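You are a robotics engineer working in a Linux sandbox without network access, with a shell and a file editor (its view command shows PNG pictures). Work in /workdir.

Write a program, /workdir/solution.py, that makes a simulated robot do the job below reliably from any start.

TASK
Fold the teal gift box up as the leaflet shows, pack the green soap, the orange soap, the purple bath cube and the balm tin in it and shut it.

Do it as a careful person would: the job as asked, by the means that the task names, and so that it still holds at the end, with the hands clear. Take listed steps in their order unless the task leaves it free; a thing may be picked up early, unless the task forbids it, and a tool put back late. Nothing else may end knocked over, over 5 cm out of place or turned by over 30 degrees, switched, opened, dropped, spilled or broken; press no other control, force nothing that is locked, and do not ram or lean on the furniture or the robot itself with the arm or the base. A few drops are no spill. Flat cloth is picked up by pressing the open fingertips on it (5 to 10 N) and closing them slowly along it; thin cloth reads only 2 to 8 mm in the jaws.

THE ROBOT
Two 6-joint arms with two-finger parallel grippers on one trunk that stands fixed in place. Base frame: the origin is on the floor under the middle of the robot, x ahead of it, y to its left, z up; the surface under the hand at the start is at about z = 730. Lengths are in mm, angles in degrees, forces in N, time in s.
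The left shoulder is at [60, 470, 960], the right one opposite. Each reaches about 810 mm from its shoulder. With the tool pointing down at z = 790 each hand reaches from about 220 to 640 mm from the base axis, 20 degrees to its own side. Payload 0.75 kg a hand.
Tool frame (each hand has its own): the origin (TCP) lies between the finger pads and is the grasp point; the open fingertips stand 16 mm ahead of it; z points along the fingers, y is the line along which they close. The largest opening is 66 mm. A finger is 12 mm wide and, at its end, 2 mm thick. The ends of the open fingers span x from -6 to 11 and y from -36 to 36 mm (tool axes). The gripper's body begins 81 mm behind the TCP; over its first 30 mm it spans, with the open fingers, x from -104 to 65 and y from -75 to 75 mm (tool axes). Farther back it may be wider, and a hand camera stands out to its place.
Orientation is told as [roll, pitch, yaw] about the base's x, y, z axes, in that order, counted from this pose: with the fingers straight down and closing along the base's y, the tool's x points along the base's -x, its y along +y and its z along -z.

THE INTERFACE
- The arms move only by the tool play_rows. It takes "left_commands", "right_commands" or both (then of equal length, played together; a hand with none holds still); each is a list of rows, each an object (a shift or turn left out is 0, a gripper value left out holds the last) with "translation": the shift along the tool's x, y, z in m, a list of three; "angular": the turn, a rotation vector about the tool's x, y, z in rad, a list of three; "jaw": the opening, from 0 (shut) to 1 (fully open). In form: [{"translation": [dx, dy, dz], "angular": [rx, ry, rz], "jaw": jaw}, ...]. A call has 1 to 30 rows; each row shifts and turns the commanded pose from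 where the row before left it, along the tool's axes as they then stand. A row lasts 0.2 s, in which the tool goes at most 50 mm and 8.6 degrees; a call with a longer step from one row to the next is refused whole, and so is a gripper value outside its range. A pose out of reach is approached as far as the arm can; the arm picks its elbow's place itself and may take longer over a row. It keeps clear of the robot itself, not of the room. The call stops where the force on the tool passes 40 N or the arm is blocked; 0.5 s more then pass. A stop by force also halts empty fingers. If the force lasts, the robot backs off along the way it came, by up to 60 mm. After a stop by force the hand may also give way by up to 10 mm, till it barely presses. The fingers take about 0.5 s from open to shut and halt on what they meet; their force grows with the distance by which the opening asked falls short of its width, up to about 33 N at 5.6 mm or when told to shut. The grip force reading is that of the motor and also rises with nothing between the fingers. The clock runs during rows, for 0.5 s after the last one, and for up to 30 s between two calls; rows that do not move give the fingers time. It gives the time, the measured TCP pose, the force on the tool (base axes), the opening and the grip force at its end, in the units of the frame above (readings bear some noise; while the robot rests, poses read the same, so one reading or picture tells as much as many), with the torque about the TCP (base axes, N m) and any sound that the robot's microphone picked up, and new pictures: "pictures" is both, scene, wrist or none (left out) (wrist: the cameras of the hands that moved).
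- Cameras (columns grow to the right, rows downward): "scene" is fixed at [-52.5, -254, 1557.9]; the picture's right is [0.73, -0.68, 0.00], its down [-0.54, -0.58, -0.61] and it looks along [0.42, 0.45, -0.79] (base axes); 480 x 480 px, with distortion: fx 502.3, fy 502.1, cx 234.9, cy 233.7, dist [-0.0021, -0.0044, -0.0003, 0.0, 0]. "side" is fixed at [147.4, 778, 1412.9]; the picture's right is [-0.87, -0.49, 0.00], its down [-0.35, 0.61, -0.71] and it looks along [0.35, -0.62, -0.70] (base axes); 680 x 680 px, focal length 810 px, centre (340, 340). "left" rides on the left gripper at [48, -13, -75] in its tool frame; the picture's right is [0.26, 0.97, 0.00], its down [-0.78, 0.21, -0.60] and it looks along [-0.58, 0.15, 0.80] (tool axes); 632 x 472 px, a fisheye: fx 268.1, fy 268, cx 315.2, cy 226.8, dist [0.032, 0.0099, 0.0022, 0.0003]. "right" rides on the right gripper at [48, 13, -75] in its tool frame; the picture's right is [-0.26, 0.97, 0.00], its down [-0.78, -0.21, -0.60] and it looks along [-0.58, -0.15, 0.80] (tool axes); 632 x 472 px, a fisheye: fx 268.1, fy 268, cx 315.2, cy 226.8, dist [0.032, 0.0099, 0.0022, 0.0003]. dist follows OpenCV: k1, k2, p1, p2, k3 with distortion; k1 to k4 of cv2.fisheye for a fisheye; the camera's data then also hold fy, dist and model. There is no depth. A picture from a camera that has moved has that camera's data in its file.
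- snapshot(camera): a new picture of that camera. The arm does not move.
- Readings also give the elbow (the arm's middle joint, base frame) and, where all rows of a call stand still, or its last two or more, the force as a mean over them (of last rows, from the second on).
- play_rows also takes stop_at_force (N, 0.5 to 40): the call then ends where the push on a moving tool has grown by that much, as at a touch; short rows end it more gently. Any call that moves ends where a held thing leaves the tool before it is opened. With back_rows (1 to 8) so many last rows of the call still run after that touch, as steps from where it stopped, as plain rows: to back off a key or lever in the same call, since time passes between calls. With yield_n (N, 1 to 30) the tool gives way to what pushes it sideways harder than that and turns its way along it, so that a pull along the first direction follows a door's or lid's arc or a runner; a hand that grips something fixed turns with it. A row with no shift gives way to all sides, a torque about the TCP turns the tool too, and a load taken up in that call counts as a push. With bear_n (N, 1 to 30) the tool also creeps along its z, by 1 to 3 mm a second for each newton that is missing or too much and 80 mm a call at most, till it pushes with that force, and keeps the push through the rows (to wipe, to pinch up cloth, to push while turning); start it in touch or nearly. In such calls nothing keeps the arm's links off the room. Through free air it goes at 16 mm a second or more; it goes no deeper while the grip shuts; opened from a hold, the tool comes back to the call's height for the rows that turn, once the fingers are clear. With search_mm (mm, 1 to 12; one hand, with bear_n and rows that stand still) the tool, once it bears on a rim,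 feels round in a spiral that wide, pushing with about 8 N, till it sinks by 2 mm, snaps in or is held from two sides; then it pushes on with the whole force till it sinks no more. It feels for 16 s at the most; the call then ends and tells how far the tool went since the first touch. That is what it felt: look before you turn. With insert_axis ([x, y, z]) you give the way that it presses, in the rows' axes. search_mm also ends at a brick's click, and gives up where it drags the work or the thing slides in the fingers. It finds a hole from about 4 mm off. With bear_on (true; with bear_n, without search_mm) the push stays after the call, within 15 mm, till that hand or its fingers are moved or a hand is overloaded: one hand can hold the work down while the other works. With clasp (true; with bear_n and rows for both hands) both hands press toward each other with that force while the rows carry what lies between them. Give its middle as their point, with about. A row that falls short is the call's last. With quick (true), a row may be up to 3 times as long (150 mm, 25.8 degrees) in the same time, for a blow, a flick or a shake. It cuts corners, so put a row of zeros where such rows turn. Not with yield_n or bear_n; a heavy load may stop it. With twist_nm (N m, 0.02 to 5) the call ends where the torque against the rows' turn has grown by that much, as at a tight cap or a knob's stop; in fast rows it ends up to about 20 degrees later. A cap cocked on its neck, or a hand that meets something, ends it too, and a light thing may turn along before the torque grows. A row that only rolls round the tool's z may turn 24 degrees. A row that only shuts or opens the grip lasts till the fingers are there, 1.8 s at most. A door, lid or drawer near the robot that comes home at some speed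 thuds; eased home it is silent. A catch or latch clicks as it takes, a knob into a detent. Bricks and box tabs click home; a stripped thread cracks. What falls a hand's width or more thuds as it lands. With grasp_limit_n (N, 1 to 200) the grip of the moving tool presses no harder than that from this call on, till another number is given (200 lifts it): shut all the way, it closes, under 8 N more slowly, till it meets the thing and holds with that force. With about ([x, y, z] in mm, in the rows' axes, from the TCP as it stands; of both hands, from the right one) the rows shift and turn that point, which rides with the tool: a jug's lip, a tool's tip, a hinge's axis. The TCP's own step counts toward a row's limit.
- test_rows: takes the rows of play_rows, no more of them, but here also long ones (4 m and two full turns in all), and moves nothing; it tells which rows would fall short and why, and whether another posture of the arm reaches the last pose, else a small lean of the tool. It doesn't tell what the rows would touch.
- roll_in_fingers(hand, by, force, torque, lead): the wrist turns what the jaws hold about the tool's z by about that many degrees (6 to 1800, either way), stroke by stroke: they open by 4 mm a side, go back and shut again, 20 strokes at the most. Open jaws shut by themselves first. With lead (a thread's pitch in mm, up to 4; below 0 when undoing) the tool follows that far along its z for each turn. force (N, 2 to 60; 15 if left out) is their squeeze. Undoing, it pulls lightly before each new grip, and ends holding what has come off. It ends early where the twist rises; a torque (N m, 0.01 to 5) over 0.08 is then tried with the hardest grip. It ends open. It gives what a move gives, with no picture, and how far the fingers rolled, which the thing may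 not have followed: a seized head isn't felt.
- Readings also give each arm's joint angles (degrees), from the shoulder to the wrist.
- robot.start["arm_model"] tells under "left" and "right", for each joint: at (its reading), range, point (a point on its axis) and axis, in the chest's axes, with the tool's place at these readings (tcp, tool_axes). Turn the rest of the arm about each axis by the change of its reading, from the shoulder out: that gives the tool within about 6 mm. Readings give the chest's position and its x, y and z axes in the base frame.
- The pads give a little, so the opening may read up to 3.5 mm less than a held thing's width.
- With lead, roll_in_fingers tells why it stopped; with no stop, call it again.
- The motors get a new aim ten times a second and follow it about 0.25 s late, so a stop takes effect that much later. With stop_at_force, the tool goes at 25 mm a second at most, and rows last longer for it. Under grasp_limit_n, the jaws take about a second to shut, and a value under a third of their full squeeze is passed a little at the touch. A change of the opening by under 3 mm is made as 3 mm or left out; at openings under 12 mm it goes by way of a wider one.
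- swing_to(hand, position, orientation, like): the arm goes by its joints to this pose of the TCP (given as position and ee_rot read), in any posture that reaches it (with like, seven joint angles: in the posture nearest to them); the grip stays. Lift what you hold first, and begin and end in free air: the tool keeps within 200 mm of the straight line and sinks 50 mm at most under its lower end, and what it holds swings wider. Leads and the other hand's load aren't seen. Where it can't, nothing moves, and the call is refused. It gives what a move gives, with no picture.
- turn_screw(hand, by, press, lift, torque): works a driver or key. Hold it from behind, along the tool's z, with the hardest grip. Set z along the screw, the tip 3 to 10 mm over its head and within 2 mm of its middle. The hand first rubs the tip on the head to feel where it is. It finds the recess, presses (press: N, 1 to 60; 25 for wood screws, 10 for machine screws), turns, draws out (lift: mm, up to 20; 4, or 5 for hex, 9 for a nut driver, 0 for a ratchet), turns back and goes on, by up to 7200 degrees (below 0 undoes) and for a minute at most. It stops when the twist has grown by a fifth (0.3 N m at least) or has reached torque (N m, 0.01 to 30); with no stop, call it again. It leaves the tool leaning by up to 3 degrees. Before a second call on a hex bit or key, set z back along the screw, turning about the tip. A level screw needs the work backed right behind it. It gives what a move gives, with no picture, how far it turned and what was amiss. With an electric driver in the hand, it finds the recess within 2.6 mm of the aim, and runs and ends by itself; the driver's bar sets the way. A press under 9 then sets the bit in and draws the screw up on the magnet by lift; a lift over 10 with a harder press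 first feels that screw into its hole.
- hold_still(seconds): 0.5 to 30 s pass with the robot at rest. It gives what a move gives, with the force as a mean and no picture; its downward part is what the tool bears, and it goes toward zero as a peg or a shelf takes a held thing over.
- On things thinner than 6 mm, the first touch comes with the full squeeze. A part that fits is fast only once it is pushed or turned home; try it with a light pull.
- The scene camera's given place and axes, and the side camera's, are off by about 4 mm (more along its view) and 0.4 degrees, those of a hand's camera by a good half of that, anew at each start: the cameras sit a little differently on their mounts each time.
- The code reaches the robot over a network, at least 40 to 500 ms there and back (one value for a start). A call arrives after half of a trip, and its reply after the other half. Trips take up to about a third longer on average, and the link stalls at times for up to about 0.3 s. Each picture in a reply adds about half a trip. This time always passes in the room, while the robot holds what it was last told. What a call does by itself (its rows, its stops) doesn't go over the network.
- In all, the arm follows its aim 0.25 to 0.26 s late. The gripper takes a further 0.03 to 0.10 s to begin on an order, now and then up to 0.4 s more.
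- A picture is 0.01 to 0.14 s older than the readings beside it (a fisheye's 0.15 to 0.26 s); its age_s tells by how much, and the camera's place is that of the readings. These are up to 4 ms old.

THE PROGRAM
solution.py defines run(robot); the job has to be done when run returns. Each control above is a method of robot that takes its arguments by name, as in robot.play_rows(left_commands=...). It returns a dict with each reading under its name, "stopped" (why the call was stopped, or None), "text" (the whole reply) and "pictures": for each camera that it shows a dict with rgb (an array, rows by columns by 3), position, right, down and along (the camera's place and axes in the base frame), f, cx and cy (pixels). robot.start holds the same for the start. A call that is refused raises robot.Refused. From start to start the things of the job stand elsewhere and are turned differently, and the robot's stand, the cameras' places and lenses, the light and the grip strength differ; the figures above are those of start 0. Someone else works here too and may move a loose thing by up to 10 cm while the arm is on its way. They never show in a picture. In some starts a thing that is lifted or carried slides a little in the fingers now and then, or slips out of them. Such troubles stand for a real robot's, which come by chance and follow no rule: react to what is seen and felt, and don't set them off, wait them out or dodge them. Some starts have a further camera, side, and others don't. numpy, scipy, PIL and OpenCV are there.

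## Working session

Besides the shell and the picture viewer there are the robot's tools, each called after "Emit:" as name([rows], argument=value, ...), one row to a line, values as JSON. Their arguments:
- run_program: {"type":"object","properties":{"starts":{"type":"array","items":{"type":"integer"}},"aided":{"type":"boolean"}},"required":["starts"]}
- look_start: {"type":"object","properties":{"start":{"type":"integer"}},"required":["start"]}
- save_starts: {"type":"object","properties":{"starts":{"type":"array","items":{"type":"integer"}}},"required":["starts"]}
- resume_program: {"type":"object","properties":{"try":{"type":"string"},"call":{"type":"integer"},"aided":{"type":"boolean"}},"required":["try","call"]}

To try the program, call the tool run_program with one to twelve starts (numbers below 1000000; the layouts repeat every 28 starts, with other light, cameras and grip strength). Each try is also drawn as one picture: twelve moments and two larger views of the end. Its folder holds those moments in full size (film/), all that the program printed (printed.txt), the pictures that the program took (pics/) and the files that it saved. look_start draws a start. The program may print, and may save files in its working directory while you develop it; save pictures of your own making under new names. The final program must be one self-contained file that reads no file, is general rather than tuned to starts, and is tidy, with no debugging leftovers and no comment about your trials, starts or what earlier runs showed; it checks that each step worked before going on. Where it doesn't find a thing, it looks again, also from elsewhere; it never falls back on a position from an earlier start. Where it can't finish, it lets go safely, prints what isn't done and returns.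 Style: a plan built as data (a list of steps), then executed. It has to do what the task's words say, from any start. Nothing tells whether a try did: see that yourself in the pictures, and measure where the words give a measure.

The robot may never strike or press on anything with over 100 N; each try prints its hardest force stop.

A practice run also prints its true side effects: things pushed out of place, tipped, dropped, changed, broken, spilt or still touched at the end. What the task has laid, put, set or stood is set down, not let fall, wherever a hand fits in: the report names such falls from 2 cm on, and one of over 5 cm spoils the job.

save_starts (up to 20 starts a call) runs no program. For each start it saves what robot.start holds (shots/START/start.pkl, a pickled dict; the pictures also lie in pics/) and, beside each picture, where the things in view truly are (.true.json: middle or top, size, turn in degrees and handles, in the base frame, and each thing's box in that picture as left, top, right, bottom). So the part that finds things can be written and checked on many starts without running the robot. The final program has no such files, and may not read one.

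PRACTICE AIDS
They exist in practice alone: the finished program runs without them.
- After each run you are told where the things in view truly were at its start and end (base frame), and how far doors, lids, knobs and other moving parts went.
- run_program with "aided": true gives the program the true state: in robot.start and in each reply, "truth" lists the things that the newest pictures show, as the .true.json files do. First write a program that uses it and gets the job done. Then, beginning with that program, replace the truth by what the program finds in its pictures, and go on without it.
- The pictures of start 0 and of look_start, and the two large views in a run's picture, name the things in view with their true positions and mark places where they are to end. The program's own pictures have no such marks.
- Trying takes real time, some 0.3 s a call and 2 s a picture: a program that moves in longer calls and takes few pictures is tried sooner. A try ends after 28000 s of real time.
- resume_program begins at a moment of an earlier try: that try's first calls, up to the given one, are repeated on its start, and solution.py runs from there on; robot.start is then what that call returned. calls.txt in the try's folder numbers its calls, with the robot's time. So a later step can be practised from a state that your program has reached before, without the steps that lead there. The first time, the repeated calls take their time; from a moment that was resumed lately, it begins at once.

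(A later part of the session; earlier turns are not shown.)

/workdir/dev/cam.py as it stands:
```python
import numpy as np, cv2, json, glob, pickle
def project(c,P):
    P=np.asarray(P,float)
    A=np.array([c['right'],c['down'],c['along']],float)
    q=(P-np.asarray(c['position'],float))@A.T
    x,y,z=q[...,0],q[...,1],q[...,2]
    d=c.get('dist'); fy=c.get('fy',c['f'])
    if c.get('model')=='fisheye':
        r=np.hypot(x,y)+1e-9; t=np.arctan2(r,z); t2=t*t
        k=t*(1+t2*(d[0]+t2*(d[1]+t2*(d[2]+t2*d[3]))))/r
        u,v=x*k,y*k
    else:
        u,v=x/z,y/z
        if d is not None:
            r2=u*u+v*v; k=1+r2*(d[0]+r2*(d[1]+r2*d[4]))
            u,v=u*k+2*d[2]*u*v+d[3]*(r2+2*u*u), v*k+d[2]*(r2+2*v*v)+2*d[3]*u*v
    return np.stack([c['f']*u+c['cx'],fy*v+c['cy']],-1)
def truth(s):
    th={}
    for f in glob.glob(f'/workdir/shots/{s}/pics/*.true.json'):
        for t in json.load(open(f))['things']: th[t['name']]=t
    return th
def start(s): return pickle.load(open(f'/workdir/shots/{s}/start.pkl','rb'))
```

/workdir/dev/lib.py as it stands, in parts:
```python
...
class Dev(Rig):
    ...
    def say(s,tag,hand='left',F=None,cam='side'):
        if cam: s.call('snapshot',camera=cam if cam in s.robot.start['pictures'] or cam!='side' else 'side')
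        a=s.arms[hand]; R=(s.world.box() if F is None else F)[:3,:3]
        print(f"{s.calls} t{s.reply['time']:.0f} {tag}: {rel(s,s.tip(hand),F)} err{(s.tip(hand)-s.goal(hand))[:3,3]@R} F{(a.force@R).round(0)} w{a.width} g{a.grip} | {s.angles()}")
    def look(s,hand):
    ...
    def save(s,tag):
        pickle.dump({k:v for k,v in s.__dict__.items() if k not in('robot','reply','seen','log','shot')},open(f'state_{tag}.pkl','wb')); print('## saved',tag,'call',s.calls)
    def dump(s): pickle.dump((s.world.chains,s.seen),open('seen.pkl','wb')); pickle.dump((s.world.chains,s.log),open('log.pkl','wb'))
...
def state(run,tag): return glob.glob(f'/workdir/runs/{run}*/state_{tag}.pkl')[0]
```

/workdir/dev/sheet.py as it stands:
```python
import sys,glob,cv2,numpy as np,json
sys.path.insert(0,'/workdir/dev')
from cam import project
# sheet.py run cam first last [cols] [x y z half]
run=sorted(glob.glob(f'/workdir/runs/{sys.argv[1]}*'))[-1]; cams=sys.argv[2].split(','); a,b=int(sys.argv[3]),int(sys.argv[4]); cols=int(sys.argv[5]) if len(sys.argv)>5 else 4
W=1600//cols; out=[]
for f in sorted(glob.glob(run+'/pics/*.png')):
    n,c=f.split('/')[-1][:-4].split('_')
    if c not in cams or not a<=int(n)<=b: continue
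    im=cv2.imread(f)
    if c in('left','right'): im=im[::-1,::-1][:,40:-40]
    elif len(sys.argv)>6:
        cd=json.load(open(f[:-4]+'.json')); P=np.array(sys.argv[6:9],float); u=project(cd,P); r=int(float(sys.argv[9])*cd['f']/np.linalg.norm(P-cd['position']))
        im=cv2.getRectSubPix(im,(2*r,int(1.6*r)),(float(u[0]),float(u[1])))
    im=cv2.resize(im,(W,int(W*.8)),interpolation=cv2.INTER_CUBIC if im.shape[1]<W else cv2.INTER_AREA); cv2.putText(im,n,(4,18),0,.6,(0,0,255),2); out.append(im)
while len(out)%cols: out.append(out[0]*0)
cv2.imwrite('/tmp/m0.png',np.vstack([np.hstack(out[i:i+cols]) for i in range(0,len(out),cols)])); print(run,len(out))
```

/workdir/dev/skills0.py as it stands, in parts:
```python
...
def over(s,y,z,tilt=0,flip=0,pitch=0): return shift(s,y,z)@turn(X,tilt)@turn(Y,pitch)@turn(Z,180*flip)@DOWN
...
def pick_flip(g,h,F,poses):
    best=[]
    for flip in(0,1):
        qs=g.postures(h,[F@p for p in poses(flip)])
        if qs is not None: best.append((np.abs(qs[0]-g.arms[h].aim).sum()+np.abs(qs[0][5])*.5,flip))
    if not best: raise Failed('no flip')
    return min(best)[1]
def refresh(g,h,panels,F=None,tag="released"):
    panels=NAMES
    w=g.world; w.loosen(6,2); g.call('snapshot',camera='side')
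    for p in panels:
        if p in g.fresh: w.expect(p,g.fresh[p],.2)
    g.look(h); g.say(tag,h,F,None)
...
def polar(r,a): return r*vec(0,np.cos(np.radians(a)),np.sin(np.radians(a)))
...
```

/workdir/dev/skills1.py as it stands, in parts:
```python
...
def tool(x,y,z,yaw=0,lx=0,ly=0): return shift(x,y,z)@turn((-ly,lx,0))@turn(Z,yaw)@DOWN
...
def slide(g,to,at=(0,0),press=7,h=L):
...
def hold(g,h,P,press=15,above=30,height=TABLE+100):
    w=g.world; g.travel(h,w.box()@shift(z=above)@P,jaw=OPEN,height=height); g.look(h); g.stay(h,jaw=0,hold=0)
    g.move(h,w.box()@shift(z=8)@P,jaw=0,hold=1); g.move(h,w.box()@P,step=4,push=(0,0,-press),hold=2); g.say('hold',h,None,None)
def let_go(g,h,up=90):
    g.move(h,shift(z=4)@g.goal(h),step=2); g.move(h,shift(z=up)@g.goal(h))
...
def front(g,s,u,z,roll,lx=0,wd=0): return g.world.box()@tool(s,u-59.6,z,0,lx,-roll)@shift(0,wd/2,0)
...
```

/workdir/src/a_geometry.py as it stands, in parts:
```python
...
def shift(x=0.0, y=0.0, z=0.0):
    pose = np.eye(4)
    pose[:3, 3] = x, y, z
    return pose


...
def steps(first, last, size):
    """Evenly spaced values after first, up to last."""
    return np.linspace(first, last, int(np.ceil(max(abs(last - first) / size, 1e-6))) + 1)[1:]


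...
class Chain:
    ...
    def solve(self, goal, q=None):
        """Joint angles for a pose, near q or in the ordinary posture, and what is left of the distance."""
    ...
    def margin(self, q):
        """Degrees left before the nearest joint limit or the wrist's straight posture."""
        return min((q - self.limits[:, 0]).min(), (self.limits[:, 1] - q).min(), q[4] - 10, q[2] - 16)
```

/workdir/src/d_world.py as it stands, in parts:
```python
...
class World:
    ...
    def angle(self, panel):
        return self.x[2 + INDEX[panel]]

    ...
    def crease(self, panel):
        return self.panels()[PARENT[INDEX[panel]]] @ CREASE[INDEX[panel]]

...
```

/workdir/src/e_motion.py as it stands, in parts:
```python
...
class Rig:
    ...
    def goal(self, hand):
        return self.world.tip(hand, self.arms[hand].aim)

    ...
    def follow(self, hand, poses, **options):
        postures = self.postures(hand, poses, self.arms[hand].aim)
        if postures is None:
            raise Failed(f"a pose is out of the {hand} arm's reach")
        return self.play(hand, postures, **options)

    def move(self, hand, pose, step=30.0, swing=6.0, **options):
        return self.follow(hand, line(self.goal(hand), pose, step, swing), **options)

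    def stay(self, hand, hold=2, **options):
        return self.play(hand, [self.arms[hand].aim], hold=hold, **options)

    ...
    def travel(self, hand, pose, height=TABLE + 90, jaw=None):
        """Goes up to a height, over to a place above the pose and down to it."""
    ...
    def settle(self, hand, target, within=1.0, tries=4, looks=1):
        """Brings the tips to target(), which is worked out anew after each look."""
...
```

```bash
cd /workdir && cat runs/021_start19/printed.txt; cat runs/020_start19/printed.txt | tail -40
```

```text
resumed 294
slide (330, 228) [349.5 227.   -2.5] rs=83 ls=74 rfe=69 lfe=68 rbe=69 lbe=70 wt=3 iw=23 box 349 231 731 y-3 t0
slide (330, 228) [334.1 224.9  -3.4] rs=83 ls=74 rfe=69 lfe=68 rbe=69 lbe=70 wt=3 iw=23 box 334 229 731 y-3 t0
313 t466 hold: [ 1.1 19.4  3.4] [-0.4 26.1 89.1] err[ 1.1 -0.6  2.6] F[-8.  8. 35.] w0.0 g20.3 | rs=83 ls=74 rfe=69 lfe=68 rbe=69 lbe=70 wt=3 (iw=23) box 334 229 731 y-3 t0
320 t474 pinched: [ -23.8 -134.9   27.7] [35.5  1.5  0.5] err[1.2 2.4 0.4] F[-0.  1.  3.] w1.1 g25.8 | rs=83 ls=74 rfe=69 lfe=68 rbe=69 lbe=70 fw=4 wt=8 iw=41 box 335 228 731 y-4 t0
322 t477 lifted: [ -24.  -105.7   75.1] [27.   1.9  0.3] err[ 1.  -3.5 -6.4] F[ -7. -17.  -5.] w0.7 g26.2 | rs=73 ls=68 rfe=77 lfe=74 rbe=69 lbe=70 fw=57 wt=-1 iw=8 box 335 226 731 y-4 t0
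327 t481 let go: [ -27.5 -152.9   91.1] [30.6  2.4  1.4] err[-2.5 -2.3 -6.7] F[ 4. 11. -5.] w65.9 g0.0 | rs=73 ls=68 rfe=69 lfe=68 rbe=69 lbe=70 fw=25 wt=3 iw=24 box 335 226 731 y-4 t0
## saved g call 327
330 t486 before: [ -24.6 -150.9   14.7] [36.2  1.5  0.9] err[ 0.4 -0.  -0.1] F[ -5. -10.   5.] w0.0 g20.5 | rs=73 ls=68 rfe=69 lfe=68 rbe=69 lbe=70 fw=25 wt=3 iw=24 box 335 226 731 y-4 t0
332 t488 half: [-25.3 -94.3  33.8] [35.5  2.   0.6] err[-0.3 -1.7 -1.2] F[ -7. -17.   4.] w0.0 g20.7 | rs=70 ls=66 rfe=74 lfe=71 rbe=69 lbe=70 fw=53 wt=4 iw=25 box 335 226 731 y-4 t0
334 t490 up: [-25.1 -65.3  44.7] [36.1  1.6  0.6] err[-0.1 -0.8  0.7] F[ -6. -18.   5.] w0.0 g20.7 | rs=70 ls=64 rfe=88 lfe=89 rbe=69 lbe=70 fw=87 wt=3 iw=24 box 335 226 731 y-4 t0
336 t492 opened: [-25.6 -67.2  45.3] [35.1  2.   0.7] err[-0.8 -3.5 -7.1] F[ -7. -21.   1.] w31.4 g0.1 | rs=71 ls=65 rfe=118 lfe=112 rbe=69 lbe=70 fw=100 wt=2 iw=22 box 335 226 731 y-4 t0
338 t494 over: [-26.3 -46.3  52.9] [36.4  1.7  0.6] err[-1.5  1.4  0.5] F[ -7. -22.   4.] w31.8 g0.1 | rs=66 ls=65 rfe=136 lfe=135 rbe=69 lbe=70 fw=112 wt=3 iw=23 box 336 226 731 y-4 t0
340 t495 down1: [-26.6 -42.   48.6] [37.3  1.4  0.9] err[-1.7  5.6  8.2] F[ -7. -16.   9.] w32.6 g1.8 | rs=67 ls=65 rfe=145 lfe=143 rbe=69 lbe=70 fw=116 wt=6 iw=27 box 336 226 731 y-4 t0
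342 t497 down2: [-26.9 -50.9  27.4] [35.7  1.8  1.2] err[-2.  -0.  -0.7] F[-4. -9.  6.] w24.1 g0.7 | rs=60 ls=58 rfe=152 lfe=149 rbe=69 lbe=70 fw=124 wt=3 iw=24 box 336 226 731 y-4 t0
## saved h call 342
345 t500 left gone: [-26.8 -51.9  24.5] [35.5  1.9  1.1] err[-1.9 -1.  -3.6] F[-3. -8.  7.] w24.1 g0.0 | rs=58 ls=56 rfe=149 lfe=146 rbe=69 lbe=70 fw=124 iw=18 box 335 228 731 y-4 t0
347 t502 pulled: [ -26.5 -129.    17.1] [35.1  2.   1.1] err[ -1.6  -3.1 -10.9] F[ 7. 13. -7.] w23.7 g0.0 | rs=66 ls=57 rfe=87 lfe=85 rbe=69 lbe=70 fw=69 wt=1 iw=18 box 336 231 731 y-4 t0
Traceback (most recent call last):
  File "solution.py", line 9, in run
    roll_front(g); finish_front(g); g.save('i')
                   ~~~~~~~~~~~~^^^
  File "/workdir/dev/skills1.py", line 84, in finish_front
    g.follow(R,[at(-1,21,24-6*k,roll*(1-k),lx-30*k) for k in steps(0,1,.14)],jaw=list(24-6*steps(0,1,.14)),push=-2*Z); g.say('upright',R)
    ~~~~~~~~^^^^^^^^^^^^^^^^^^^^^^^^^^^^^^^^^^^^^^^^^^^^^^^^^^^^^^^^^^^^^^^^^^^^^^^^^^^^^^^^^^^^^^^^^^^^^^^^^^^^^^^^^
  File "/workdir/src/e_motion.py", line 124, in follow
    raise Failed(f"a pose is out of the {hand} arm's reach")
lib.Failed: a pose is out of the right arm's reach
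resumed 184
193 t292 pinched: [94.2 90.2 30.3] [ -6.4   0.1 -90.7] err[-2.  -0.  -1.8] F[-3. -0.  2.] w0.7 g25.7 | rs=83 (ls=73) lfe=-1 rbe=-1 (lbe=-1) box 390 247 731 y-2 t0
195 t294 right back ear 40: [73.2 82.4 34.2] [ -5.    4.2 -50.7] err[-0.2 -0.3 -0.8] F[11. -5. -6.] w0.7 g25.7 | rs=84 (ls=73) lfe=-1 rbe=39 (lbe=-1) fw=-2 wt=1 iw=1 box 391 246 733 y-2 t0
197 t297 right back ear 90: [60.5 56.2 37.1] [-0.   6.5 -0.5] err[-1.1 -1.1  1.1] F[-12.   4.   2.] w0.7 g26.2 | rs=84 (ls=73) lfe=-1 rbe=89 (lbe=-1) fw=-2 wt=1 iw=1 bw=-1 box 392 246 733 y-3 t0
199 t299 right back ear 135: [69.3 32.  36.2] [ 4.5  4.6 44.9] err[-1.9 -1.9  1.4] F[-11.   2.   2.] w0.7 g25.9 | rs=84 (ls=73) lfe=-1 rbe=135 (lbe=-1) fw=-2 wt=1 iw=1 bw=-1 box 391 246 733 y-2 t0
203 t304 let go: [69.7 71.2 85.2] [ -1.7   5.9 -17.5] err[ 1.3  3.9 -0.1] F[-2. -0. -5.] w21.8 g0.1 | rs=83 (ls=73) lfe=-1 rbe=70 (lbe=-1) fw=-1 box 392 246 731 y-3 t0
210 t314 pinched: [ 93.7 -90.4  31.7] [ 6.4 -0.2 90.8] err[-1.8 -0.2 -0.6] F[ 5. -3.  3.] w1.1 g26.2 | rs=83 ls=73 rfe=-2 lfe=-1 rbe=70 (lbe=-1) box 393 246 731 y-3 t0
212 t316 right front ear 40: [ 72.2 -83.7  34. ] [ 4.9  3.9 50.3] err[-1.3 -0.6 -0.8] F[ 12. -10.  -2.] w1.1 g26.4 | rs=83 ls=73 rfe=39 lfe=-1 rbe=70 (lbe=-1) box 393 246 731 y-3 t0
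214 t319 right front ear 90: [ 60.6 -58.3  35.7] [ 0.1  6.5 -0.1] err[-1.1 -0.8 -0.2] F[ 9. -9. -3.] w0.7 g26.1 | rs=84 ls=73 rfe=89 lfe=-1 rbe=70 (lbe=-1) box 393 246 731 y-3 t0
216 t322 right front ear 135: [ 70.7 -34.5  35.5] [ -4.5   4.5 -45.3] err[-0.5 -0.6  0.7] F[-14.   5.   2.] w0.7 g26.1 | rs=84 ls=73 rfe=135 lfe=-1 rbe=70 (lbe=-1) fw=-1 box 393 246 731 y-3 t0
220 t326 let go: [ 69.8 -64.4  83.7] [ 2.5  6.2 18.5] err[ 1.4  2.8 -1.6] F[ 1. -1. -6.] w21.8 g0.0 | rs=83 ls=73 rfe=69 lfe=-1 rbe=70 (lbe=-1) fw=-1 box 393 246 732 y-3 t0
228 t338 pinched: [-98.   88.8  31.5] [-6.4  0.6 91. ] err[ 3.1 -1.4  0.6] F[ 3. -1.  3.] w1.1 g26.0 | (rs=83) ls=73 rfe=69 lfe=-1 (rbe=70) lbe=-1 fw=-1 box 393 246 732 y-3 t0
230 t343 left back ear 135: [-75.   41.3  33.9] [  4.7  -2.8 -45.8] err[-4.6  7.1 -1.4] F[-1.  7. 10.] w1.1 g25.8 | (rs=83) ls=87 rfe=69 lfe=-1 rbe=70 lbe=136 box 391 247 731 y-2 t0
234 t347 let go: [-72.7  68.9  85.7] [-1.6 -5.3 17.2] err[-4.3  1.6  0.3] F[-1.  1. -8.] w21.8 g0.1 | (rs=83) ls=74 rfe=69 lfe=-1 rbe=70 lbe=70 box 392 247 731 y-3 t0
241 t359 hold: [  73.5 -164.3    2.7] [32.9 -4.5 -1.2] err[-0.5 -2.3  2. ] F[-7. -9. 22.] w0.0 g20.3 | rs=83 (ls=74) rfe=69 (lfe=-1) rbe=70 lbe=70 box 391 246 731 y-3 t0
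248 t370 pinched: [-97.8 -89.6  30.7] [  6.2   0.1 -91.5] err[ 2.9  0.6 -0.3] F[-0.  2.  2.] w1.1 g26.2 | rs=83 ls=83 rfe=69 lfe=-2 (rbe=70) lbe=70 box 391 246 731 y-3 t0
250 t372 left front ear 40: [-72.5 -82.   35.1] [  4.6  -3.8 -50.4] err[1.  0.5 0.9] F[-2.  5. -1.] w0.7 g25.5 | rs=83 ls=84 rfe=69 lfe=40 (rbe=70) lbe=70 fw=-2 wt=1 iw=1 bw=-1 box 391 246 733 y-3 t0
252 t375 left front ear 90: [-61.1 -56.6  36.6] [-0.1 -6.1 -0.1] err[0.6 0.6 1. ] F[ 8. -8. -5.] w0.7 g25.7 | rs=83 ls=84 rfe=69 lfe=89 (rbe=70) lbe=70 fw=-2 wt=1 iw=1 box 388 245 733 y-2 t0
254 t377 left front ear 135: [-71.9 -31.7  35.5] [-3.9 -4.4 44.8] err[-0.7  2.2  0.8] F[ 6. -5. -5.] w0.7 g25.5 | rs=83 ls=84 rfe=69 lfe=133 (rbe=70) lbe=70 fw=-2 wt=1 iw=1 bw=-1 box 387 245 733 y-1 t0
258 t382 let go: [-68.2 -66.7  85.5] [  1.9  -5.8 -18.2] err[0.1 0.6 0.1] F[-1.  2. -7.] w21.8 g0.1 | rs=83 ls=74 rfe=69 lfe=68 (rbe=70) lbe=70 fw=-1 box 387 245 732 y-1 t0
261 t386 released: [  7.1  60.  152.9] [ -0.   -0.2 -91.4] err[0.5 2.3 2.4] F[-2.  0. -6.] w65.5 g0.0 | rs=83 (ls=74) rfe=69 lfe=68 rbe=70 lbe=70 fw=-1 box 387 245 732 y-1 t0
## saved d call 264
271 t404 inner wall above False flip1: [ 2.2 22.3  1.5] [  2.    0.4 179.9] err[ 2.2 -2.1 -3.6] F[ 1. -4. -4.] w65.5 g0.0 | rs=83 ls=74 rfe=69 lfe=68 rbe=70 lbe=70 fw=-1 box 387 245 731 y-1 t0
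273 t408 squeezed: [ 2.  23.1 -0.4] [  1.8   0.3 180. ] err[ 2.  -1.4 -0.3] F[ 1. -2. 13.] w61.4 g10.6 | rs=83 ls=74 rfe=69 lfe=68 rbe=70 lbe=70 fw=-1 box 387 245 731 y-1 t0
275 t411 rolled 50: [ 2.8  8.7 17.2] [-46.6  -0.5 179.2] err[ 2.5 -5.8 -7.2] F[-3.  1. 16.] w40.7 g0.0 | rs=83 ls=74 rfe=69 lfe=68 rbe=69 lbe=70 iw=3 box 387 245 731 y-2 t0
279 t413 released: [-1.6 16.8 64.9] [ -33.3   -0.6 -180. ] err[-1.8  1.5  6.5] F[-8.  7. -6.] w65.9 g0.0 | rs=83 ls=74 rfe=69 lfe=68 rbe=69 lbe=70 wt=2 iw=3 box 386 247 731 y-1 t0
286 t423 inner wall above False flip1: [-0.7 23.9  7.8] [  -0.4   -0.2 -179.9] err[-0.7 -0.6  1.5] F[-1.  1.  4.] w65.9 g0.0 | rs=83 ls=74 rfe=69 lfe=68 rbe=69 lbe=70 wt=2 iw=3 box 386 247 731 y-1 t0
288 t430 squeezed: [ 0.8 21.3  1.2] [  -0.2    0.5 -179.7] err[ 0.8 -3.2  0.2] F[ 2. -4. 33.] w63.6 g9.8 | rs=83 ls=74 rfe=69 lfe=68 rbe=69 lbe=70 wt=2 iw=3 box 386 247 731 y-1 t0
290 t434 rolled 50: [ 0.1  9.8 23.7] [ -49.2   -0.6 -180. ] err[ 0.2 -2.8 -1.5] F[-5.  2. 24.] w56.2 g5.1 | rs=83 ls=74 rfe=69 lfe=68 rbe=69 lbe=70 wt=9 iw=52 box 386 247 731 y-1 t0
294 t436 released: [ 1.4 12.9 62.5] [-35.    0.2 179.8] err[ 1.6 -0.9 -1.7] F[-7.  7. -6.] w65.9 g0.1 | rs=83 ls=74 rfe=69 lfe=68 rbe=69 lbe=70 wt=3 iw=23 box 386 247 731 y0 t0
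## saved e call 294
304 t452 pinched: [-1.3 51.9 56.8] [ -0.3  -0.1 179.8] err[-1.3 -0.3 -0.1] F[-10.  10.  -4.] w0.7 g26.0 | rs=83 ls=74 rfe=68 lfe=67 rbe=68 lbe=69 fw=10 wt=13 iw=63 bw=4 box 388 253 737 y-1 t5
306 t455 bent: [ 0.3 14.2 59.8] [ -52.8   -0.  -179.9] err[ 0.4 -0.  -0.2] F[-2.  2.  4.] w0.7 g26.1 | rs=83 ls=74 rfe=69 lfe=70 rbe=68 lbe=69 fw=10 wt=13 iw=111 bw=6 box 386 265 743 y-1 t8
311 t460 released: [  1.1  53.3 128.9] [ -0.    0.  179.8] err[1.2 1.  1.2] F[ 2. -0. -6.] w65.9 g0.0 | rs=83 ls=74 rfe=69 lfe=68 rbe=68 lbe=69 wt=3 iw=56 (bw=6) box 385 253 731 y0 t0
## saved f call 311
```

View /workdir/start0/pics/000_side.png

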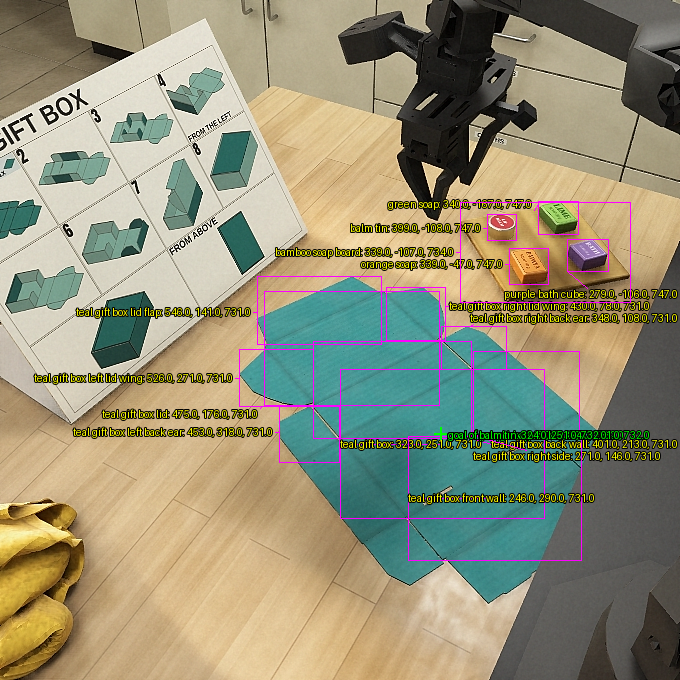

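```bash
cd /workdir && python3 dev/sheet.py 021 side 326 348 4 335 200 760 130 && python3 -c "
import json
for t in json.load(open('shots/0/pics/000_scene.true.json')) if isinstance(json.load(open('shots/0/pics/000_scene.true.json')),list) else json.load(open('shots/0/pics/000_scene.true.json')).items(): print(t)
" | head -40; ls pics
```

```text
Traceback (most recent call last):
  File "/workdir/dev/sheet.py", line 17, in <module>
    cv2.imwrite('/tmp/m0.png',np.vstack([np.hstack(out[i:i+cols]) for i in range(0,len(out),cols)])); print(run,len(out))
                              ~~~~~~~~~^^^^^^^^^^^^^^^^^^^^^^^^^^^^^^^^^^^^^^^^^^^^^^^^^^^^^^^^^^^^
ValueError: need at least one array to concatenate
```

View /tmp/m0.png

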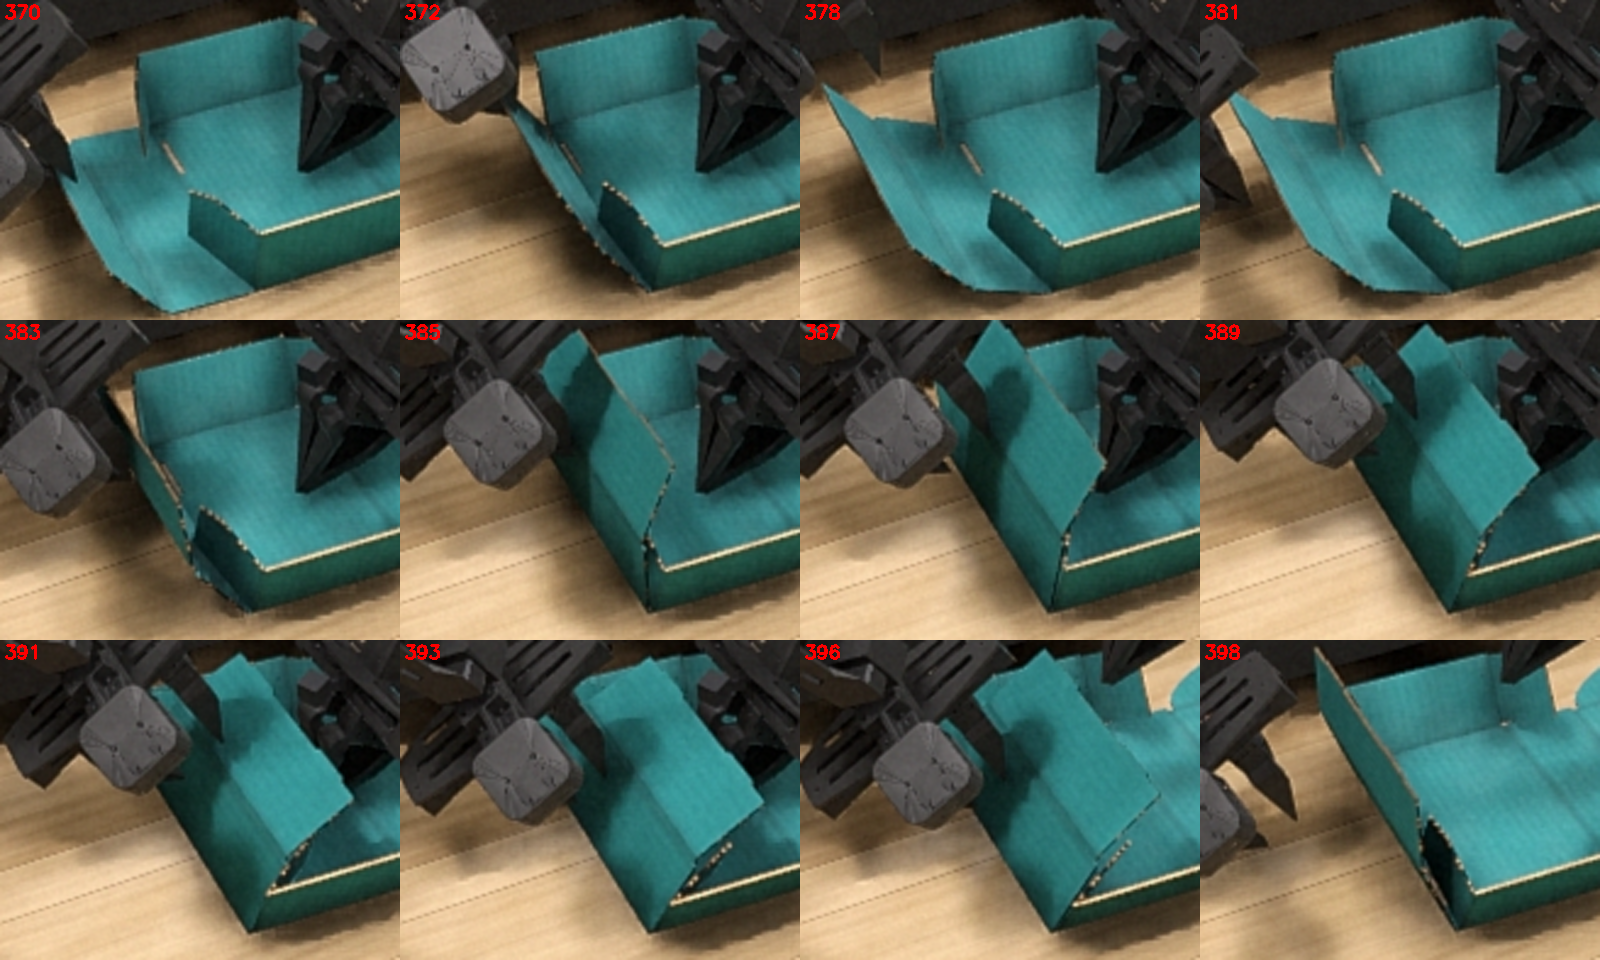

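```bash
cd /workdir && cat > dev/skills2.py <<'EOF'
from skills1 import *
def rolled(g,s,roll,lx):
    def N(u,z,w=0,r=roll,l=lx): return front(g,s,u-w*np.cos(np.radians(r)),z-w*np.sin(np.radians(r)),r,l,w)
    def O(u,z,w=0,r=roll,l=lx): return front(g,s,u,z,r,l,w)
    return N,O
def roll_front(g,s=-25,roll=40,lx=4,wd=34):
    w=g.world; Fy=w.box()[:3,1]; N,O=rolled(g,s,roll,lx); sr,cr=np.sin(np.radians(roll)),np.cos(np.radians(roll))
    g.travel(R,N(-110,70),jaw=OPEN,height=TABLE+110); g.look(R); g.stay(R,jaw=0,hold=0)
    g.move(R,N(-100,25)); g.settle(R,lambda:N(-88,9),within=2,looks=0); g.say('before',R)
    def arc(a0,a1):
        P=[polar(62,a) for a in steps(a0,a1,5)]; ws=[float(np.clip((p[2]-14)/sr,0,wd)) for p in P]; ws=[x if x>12 else 0 for x in ws]
        return [N(-p[1],p[2],x) for p,x in zip(P,ws)],ws
    g.move(R,N(-62,9),step=6); g.say('touch',R)
    for a0,a1 in((8,35),(35,65),(65,95)):
        P,ws=arc(a0,a1); g.follow(R,P,jaw=ws,push=Fy); g.say(f'arc{a1}',R)
    top=min(59+.55*wd*cr,48+wd*sr)
    g.move(R,N(wd*cr-1,top,wd),step=5,push=Fy); g.say('over',R)
    for z in(38,28,18):
        g.move(R,O(-1,z,wd),step=4,push=Fy-2*Z); g.say(f'down{z}',R)
    g.save('h')
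EOF
cat > solution.py <<'EOF'
import sys; sys.path.insert(0,'/workdir/dev')
from skills2 import *
def run(robot):
    g=Dev(robot,state('020','f')); w=g.world
    try:
        slide(g,(330,220))
        hold(g,L,tool(0,25,.75,90,0,26),press=22,above=75); g.save('g')
        roll_front(g)
    finally: g.dump()
EOF
python3 dev/mock.py 19 runs/020_start19/state_f.pkl | tail -20
cat > /tmp/r.py <<'EOF'
import sys; sys.path.insert(0,'/workdir/dev')
from skills2 import *
d=pickle.load(open(state('020','f'),'rb')); w=d['world']; ch=d['arms']['right'].chain
for x in(290,310):
  for y in (160,140,120,100,80):
    out=[]
    for lx in(0,-15,-30,-40):
        best=None
        for r in range(40,-11,-2):
            q,m=ch.solve(tool(x,y,752,0,lx,-r))
            if m<.5 and ch.margin(q)>1.2: best=r
        out.append(best)
    print(x,y,out)
EOF
python3 /tmp/r.py
```

```text
resumed 311
slide (330, 220) [330.1 213.   -0. ] (rs=83) (ls=74) (rfe=69) (lfe=68) (rbe=68) (lbe=69) (wt=3) (iw=56) (bw=6) box 385 253 731 y0 t0
323 t17 hold: [ -6.3  33.4 -12.6] [ 0.9 24.  90. ] err[ -6.3   8.4 -13.3] F[0. 0. 0.] w0.0 g0.0 | (rs=83) (ls=74) (rfe=69) (lfe=68) (rbe=68) (lbe=69) (wt=3) (iw=56) (bw=6) box 385 253 731 y0 t0
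## saved g call 323
330 t25 before: [ -25.  -147.2    7.9] [40.   3.7  1.2] err[-0.   0.4 -1.1] F[0. 0. 0.] w0.0 g0.0 | (rs=83) (ls=74) (rfe=69) (lfe=68) (rbe=68) (lbe=69) (wt=3) (iw=56) (bw=6) box 385 253 731 y0 t0
332 t26 touch: [ -27.2 -122.1    7.4] [39.8  4.   1.8] err[-2.2 -0.5 -1.6] F[0. 0. 0.] w0.0 g0.0 | (rs=83) (ls=74) (rfe=69) (lfe=68) (rbe=68) (lbe=69) (wt=3) (iw=56) (bw=6) box 385 253 731 y0 t0
334 t28 arc35: [ -23.4 -121.3   38.9] [40.9  3.3  1.6] err[ 1.2  1.9 14.1] F[0. 0. 0.] w33.544111194488664 g0.0 | (rs=83) (ls=74) (rfe=69) (lfe=68) (rbe=68) (lbe=69) (wt=3) (iw=56) (bw=6) box 385 253 731 y0 t0
336 t30 arc65: [-27.2 -98.5  44.3] [39.9  3.9  1.8] err[-2.6  0.4 -0.9] F[0. 0. 0.] w34.0 g0.0 | (rs=83) (ls=74) (rfe=69) (lfe=68) (rbe=68) (lbe=69) (wt=3) (iw=56) (bw=6) box 385 253 731 y0 t0
338 t32 arc95: [-27.1 -67.1  49.7] [39.8  3.9  1.7] err[-2.5  0.1 -1.1] F[0. 0. 0.] w34.0 g0.0 | (rs=83) (ls=74) (rfe=69) (lfe=68) (rbe=68) (lbe=69) (wt=3) (iw=56) (bw=6) box 385 253 731 y0 t0
340 t33 over: [-27.  -47.6  57.6] [39.8  3.8  1.7] err[-2.4 -0.  -1.3] F[0. 0. 0.] w34.0 g0.0 | (rs=83) (ls=74) (rfe=69) (lfe=68) (rbe=68) (lbe=69) (wt=3) (iw=56) (bw=6) box 385 253 731 y0 t0
342 t35 down38: [-26.8 -48.1  43.7] [39.7  3.6  1.7] err[-2.2 -0.6 -5.2] F[0. 0. 0.] w34.0 g0.0 | (rs=83) (ls=74) (rfe=69) (lfe=68) (rbe=68) (lbe=69) (wt=3) (iw=56) (bw=6) box 385 253 731 y0 t0
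344 t36 down28: [-26.9 -48.2  33.7] [39.7  3.6  1.7] err[-2.3 -0.6 -5.2] F[0. 0. 0.] w34.0 g0.0 | (rs=83) (ls=74) (rfe=69) (lfe=68) (rbe=68) (lbe=69) (wt=3) (iw=56) (bw=6) box 385 253 731 y0 t0
346 t37 down18: [-26.9 -48.3  23.8] [39.7  3.6  1.7] err[-2.3 -0.7 -5.2] F[0. 0. 0.] w34.0 g0.0 | (rs=83) (ls=74) (rfe=69) (lfe=68) (rbe=68) (lbe=69) (wt=3) (iw=56) (bw=6) box 385 253 731 y0 t0
## saved h call 346
290 160 [24, 18, 16, 16]
290 140 [18, 12, 10, 10]
290 120 [12, 6, 4, 4]
290 100 [6, 2, -2, -2]
290 80 [0, -4, -6, -8]
310 160 [26, 20, 18, 18]
310 140 [20, 14, 12, 12]
310 120 [14, 8, 6, 6]
310 100 [8, 2, 0, 0]
310 80 [4, -2, -6, -6]
```

Emit:
resume_program(try="020_start19", call=311, aided=true)

```text
start 19: the program ran to its end; ended at 521 s after 49 calls; force stops 0; side effects: gift box is still touched; picture: runs/022_start19/film.png
truly, at the start (base frame, mm): teal gift box middle [380.0, 225.0, 731.0], turned -8.0 degrees; green soap middle [463.0, -88.0, 747.0], turned -146.0 degrees; teal gift box inside top [380.0, 226.0, 732.0], turned -8.0 degrees; orange soap middle [346.0, -58.0, 747.0], turned -153.0 degrees; purple bath cube middle [388.0, -131.0, 747.0], turned -144.0 degrees; balm tin middle [421.0, -15.0, 747.0], turned -150.0 degrees; teal gift box front wall middle [368.0, 139.0, 731.0], turned to -0.0 degrees (shut 90.0, open 0.0); teal gift box wall top middle [364.0, 110.0, 731.0], turned to -0.0 degrees (shut 90.0, open 0.0); teal gift box inner wall middle [360.0, 81.0, 731.0], turned to 0.0 degrees (shut 90.0, open 0.0); teal gift box right front ear middle [485.0, 123.0, 731.0], turned to -0.0 degrees (shut 90.0, open 0.0); teal gift box right side middle [497.0, 209.0, 731.0], turned to -0.0 degrees (shut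 90.0, open 0.0); teal gift box left front ear middle [251.0, 155.0, 731.0], turned to -0.0 degrees (shut 90.0, open 0.0); teal gift box left side middle [263.0, 241.0, 731.0], turned to -0.0 degrees (shut 90.0, open 0.0); teal gift box back wall middle [392.0, 311.0, 731.0], turned to -0.0 degrees (shut 90.0, open 0.0); bamboo soap board middle [404.0, -73.0, 734.0], turned -150.0 degrees; teal gift box right back ear middle [508.0, 294.0, 731.0], turned to 0.0 degrees (shut 90.0, open 0.0)
truly, at the end (base frame, mm): teal gift box middle [335.0, 221.0, 731.0], turned -4.0 degrees; green soap middle [463.0, -88.0, 747.0], turned -146.0 degrees; teal gift box inside top [335.0, 223.0, 732.0], turned -4.0 degrees; orange soap middle [346.0, -58.0, 747.0], turned -153.0 degrees; purple bath cube middle [388.0, -131.0, 747.0], turned -144.0 degrees; balm tin middle [421.0, -15.0, 747.0], turned -150.0 degrees; teal gift box left front ear middle [258.0, 158.0, 765.0], turned to 68.5 degrees (shut 90.0, open 0.0); teal gift box front wall middle [330.0, 135.0, 731.0], turned to 0.8 degrees (shut 90.0, open 0.0); teal gift box back wall middle [341.0, 308.0, 731.0], turned to 0.0 degrees (shut 90.0, open 0.0); teal gift box wall top middle [328.0, 106.0, 732.0], turned to 3.6 degrees (shut 90.0, open 0.0); teal gift box right back ear middle [407.0, 285.0, 761.0], turned to 68.3 degrees (shut 90.0, open 0.0); teal gift box inner wall middle [327.0, 94.0, 757.0], turned to 66.1 degrees (shut 90.0, open 0.0); teal gift box left back ear middle [266.0, 294.0, 765.0], turned to 68.9 degrees (shut 90.0, open 0.0); teal gift box left side middle [236.0, 228.0, 757.0], turned to 72.7 degrees (shut 90.0, open 0.0); teal gift box right front ear middle [398.0, 150.0, 761.0], turned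 to 69.4 degrees (shut 90.0, open 0.0); teal gift box right side middle [429.0, 215.0, 758.0], turned to 82.7 degrees (shut 90.0, open 0.0)
truly, parts that move: teal gift box front wall turns from 90 (shut) to 0 (open) degrees: -0 at the start, -0.4 to 10 on the way, 0.8 at the end; teal gift box wall top turns from 90 (shut) to 0 (open) degrees: -0 at the start, -0 to 13.3 on the way, 3.6 at the end; teal gift box inner wall turns from 90 (shut) to 0 (open) degrees: 0 at the start, 0 to 126.5 on the way, 66.1 at the end; teal gift box right front ear turns from 90 (shut) to 0 (open) degrees: -0 at the start, -0 to 76.8 on the way, 69.4 at the end; teal gift box right side turns from 90 (shut) to 0 (open) degrees: -0 at the start, -0 to 83 on the way, 82.7 at the end; teal gift box left front ear turns from 90 (shut) to 0 (open) degrees: -0 at the start, -0 to 76.8 on the way, 68.5 at the end; teal gift box left side turns from 90 (shut) to 0 (open) degrees: -0 at the start, -0 to 73.8 on the way, 72.7 at the end; teal gift box back wall turns from 90 (shut) to 0 (open) degrees: -0 at the start, -0 to 5.5 on the way, 0 at the end
resumed 311
slide (330, 220) [359.  228.4  -1.7] rs=83 ls=73 rfe=69 lfe=68 rbe=68 lbe=69 wt=3 iw=55 box 358 232 731 y-2 t0
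slide (330, 220) [343.6 221.1  -2.6] rs=82 ls=73 rfe=69 lfe=68 rbe=68 lbe=69 wt=3 iw=55 box 343 225 731 y-3 t0
slide (330, 220) [333.6 217.9  -3.1] rs=82 ls=73 rfe=69 lfe=68 rbe=68 lbe=69 wt=3 iw=55 box 333 222 731 y-3 t0
337 t498 hold: [ 1.7 24.2  3.5] [-0.8 26.1 89.1] err[ 1.7 -0.8  2.7] F[-7.  7. 34.] w0.0 g20.4 | rs=82 ls=73 rfe=69 lfe=68 rbe=68 lbe=69 wt=3 (iw=55) box 333 222 731 y-3 t0
## saved g call 337
344 t506 before: [ -24.9 -148.     8.2] [39.8  3.6  1.2] err[ 0.1 -0.4 -0.8] F[-4. -8.  5.] w0.0 g20.4 | rs=82 ls=73 rfe=69 lfe=68 rbe=68 lbe=69 wt=3 iw=55 box 334 221 731 y-3 t0
346 t508 touch: [ -25.7 -125.2    5.4] [39.4  3.9  1.6] err[-0.7 -3.8 -3.7] F[ -6. -14.   5.] w0.0 g20.1 | rs=82 ls=73 rfe=69 lfe=68 rbe=68 lbe=69 wt=4 iw=70 box 334 221 731 y-3 t0
348 t510 arc35: [ -25.1 -126.    15.9] [39.3  3.9  1.6] err[-0.5 -2.8 -8.9] F[ 7.  8. -8.] w33.3 g0.0 | rs=83 ls=73 rfe=69 lfe=68 rbe=68 lbe=69 fw=10 wt=11 iw=104 box 335 222 731 y-4 t0
350 t512 arc65: [ -25.1 -100.3   43.5] [39.6  3.7  1.6] err[-0.6 -1.7 -1.9] F[ -5. -14.   4.] w33.7 g0.2 | rs=83 ls=73 rfe=69 lfe=68 rbe=68 lbe=69 fw=2 wt=8 iw=97 box 335 222 731 y-4 t0
352 t514 arc95: [-24.2 -69.2  48.5] [39.4  3.6  1.5] err[ 0.4 -2.1 -2.4] F[ -7. -17.   3.] w34.0 g0.0 | rs=83 ls=73 rfe=77 lfe=77 rbe=68 lbe=69 fw=8 wt=12 iw=126 box 335 222 731 y-4 t0
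354 t516 over: [-26.2 -49.3  56.3] [39.2  3.5  1.5] err[-1.6 -1.8 -2.7] F[ -7. -17.   3.] w33.7 g0.1 | rs=83 ls=73 rfe=69 lfe=68 rbe=68 lbe=69 fw=1 wt=4 iw=66 box 335 221 731 y-4 t0
356 t518 down38: [-26.4 -47.3  44.7] [39.7  3.4  1.7] err[-1.8  0.3 -4.2] F[2. 2. 4.] w33.7 g0.0 | rs=83 ls=73 rfe=69 lfe=68 rbe=68 lbe=69 fw=1 wt=4 iw=66 box 335 221 731 y-4 t0
358 t519 down28: [-26.4 -46.9  36.3] [40.   3.4  1.7] err[-1.8  0.7 -2.6] F[-1.  0.  3.] w33.7 g0.1 | rs=83 ls=73 rfe=69 lfe=68 rbe=68 lbe=69 fw=1 wt=4 iw=66 box 335 221 731 y-4 t0
360 t520 down18: [-27.4 -47.8  24.9] [39.9  3.5  1.7] err[-2.8 -0.2 -4. ] F[-2. -5.  4.] w33.7 g0.0 | rs=83 ls=73 rfe=69 lfe=68 rbe=68 lbe=69 fw=1 wt=4 iw=66 box 335 221 731 y-4 t0
## saved h call 360
```

```bash
cd /workdir && cat > dev/skills2.py <<'EOF'
from skills1 import *
def rolled(g,s,roll,lx):
    def N(u,z,w=0,r=roll,l=lx): return front(g,s,u-w*np.cos(np.radians(r)),z-w*np.sin(np.radians(r)),r,l,w)
    def O(u,z,w=0,r=roll,l=lx): return front(g,s,u,z,r,l,w)
    return N,O
def curl(g,psi=145,s=0,depth=22):
    w=g.world; F=w.crease('front wall'); a=w.angle('front wall'); th=sum(w.angle(p) for p in('front wall','wall top','inner wall'))
    def point(p,r): return polar(53.9,a)+polar(4.9,a+8)+polar(r,p)
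    P=lambda p,d=depth:w.crease('front wall')@over(s,*point(p,53-d)[1:],max(p,70)-90,flip)
    flip=pick_flip(g,L,F,lambda f:[over(s,50,40,t,f) for t in(-20,0,25,55)])
    g.travel(L,P(th,-20),jaw=44,height=TABLE+120); g.look(L); g.settle(L,lambda:P(th),within=2,looks=0)
    g.stay(L,jaw=0,hold=0); g.say('pinched',L,F)
    g.follow(L,[P(p) for p in steps(th,psi,5)],push=(0,0,-1),hold=1); g.say('bent',L,F)
    g.follow(L,[P(p) for p in steps(psi,92,8)]); g.stay(L,jaw=30,hold=0); g.move(L,P(92,-25),jaw=OPEN)
    refresh(g,L,['front wall','wall top','inner wall'],F)
def roll_front(g,s=-25,roll=40,lx=4,wd=34):
    w=g.world; Fy=w.box()[:3,1]; N,O=rolled(g,s,roll,lx); sr,cr=np.sin(np.radians(roll)),np.cos(np.radians(roll)); a0=w.angle('front wall')
    apex=lambda a:(-57*np.cos(np.radians(a)),57*np.sin(np.radians(a)))
    u0,z0=apex(a0); z0=max(z0-12,8)
    g.travel(R,N(-110,70),jaw=OPEN,height=TABLE+110); g.look(R); g.stay(R,jaw=0,hold=0)
    g.move(R,N(-100,25)); g.settle(R,lambda:N(u0-22,z0),within=2,looks=0); g.say('before',R)
    def arc(a0,a1):
        A=steps(a0,a1,5); ws=[float(np.clip((a-40)*1.2,0,wd)) for a in A]; ws=[x if x>12 else 0 for x in ws]
        return [N(apex(a)[0]-3.5,max(z0,apex(a)[1]-12),x) for a,x in zip(A,ws)],ws
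    g.move(R,N(u0-4,z0),step=6)
    for a0,a1 in((a0,50),(50,86)):
        P,ws=arc(a0,a1); g.follow(R,P,jaw=ws,push=Fy); g.say(f'arc{a1}',R)
    g.follow(R,[N(u,z,wd) for u,z in((-7,50),(-6,56),(-4,61),(0,65),(6,68))]); g.say('apex',R)
    g.move(R,O(-1,47,wd),step=5,push=Fy); g.say('over',R)
    for z in(37,27,17):
        g.move(R,O(-1,z,wd),step=4,push=Fy-2*Z); g.say(f'down{z}',R)
    g.save('h')
EOF
cat > solution.py <<'EOF'
import sys; sys.path.insert(0,'/workdir/dev')
from skills2 import *
def run(robot):
    g=Dev(robot,state('021','g')); w=g.world
    try:
        g.move(R,shift(-20,-130,40)@g.goal(R)); let_go(g,L,130); curl(g); g.save('f')
        hold(g,L,tool(0,25,.75,90,0,26),press=22,above=75); g.save('g')
        roll_front(g)
    finally: g.dump()
EOF
python3 dev/mock.py 19 runs/021_start19/state_g.pkl | cut -c1-110
```

```text
resumed 327
337 t14 pinched: [-0.3 72.5 51.1] [  19.9   -0.1 -180. ] err[-0.3  0.3  1.5] F[0. 0. 0.] w0.0 g0.0 | (rs=73) (
339 t19 bent: [ 5.8 25.8 32.5] [-54.6   1.4 179.8] err[  5.8  -1.9 -10.6] F[0. 0. 0.] w0.0 g0.0 | (rs=73) (ls=
344 t23 released: [ -1.6  53.4 108.4] [ -2.3  -0.3 179.9] err[-1.6  3.1  5.1] F[0. 0. 0.] w66.0 g0.0 | (rs=73)
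## saved f call 344
349 t31 hold: [ -8.5  32.2 -17. ] [ 1.7 24.1 90. ] err[ -8.5   7.2 -17.7] F[0. 0. 0.] w0.0 g0.0 | (rs=73) (ls=
## saved g call 349
356 t37 before: [ -26. -133.   11.] [40.   3.8  1.4] err[-1.   0.3 -0.9] F[0. 0. 0.] w0.0 g0.0 | (rs=73) (ls=6
359 t41 arc50: [-26.6 -98.5  31.7] [40.2  3.8  1.4] err[-1.6  1.3  0. ] F[0. 0. 0.] w0.0 g0.0 | (rs=73) (ls=68
361 t43 arc86: [-26.3 -78.9  33.9] [40.2  3.8  1.4] err[-1.7  1.2 -0. ] F[0. 0. 0.] w34.0 g0.0 | (rs=73) (ls=6
363 t44 apex: [-25.7 -66.5  55.9] [40.   3.8  1.5] err[-1.1  0.1 -1.2] F[0. 0. 0.] w34.0 g0.0 | (rs=73) (ls=68
365 t46 over: [-26.4 -46.5  57.8] [40.2  3.8  1.5] err[-1.8  1.1 -0.1] F[0. 0. 0.] w34.0 g0.0 | (rs=73) (ls=68
367 t47 down37: [-26.4 -47.3  43.5] [40.1  3.7  1.6] err[-1.8  0.3 -4.4] F[0. 0. 0.] w34.0 g0.0 | (rs=73) (ls=
369 t48 down27: [-26.4 -47.4  33.5] [40.1  3.7  1.5] err[-1.8  0.2 -4.4] F[0. 0. 0.] w34.0 g0.0 | (rs=73) (ls=
371 t49 down17: [-26.4 -47.4  23.6] [40.1  3.6  1.5] err[-1.8  0.1 -4.4] F[0. 0. 0.] w34.0 g0.0 | (rs=73) (ls=
## saved h call 371
```

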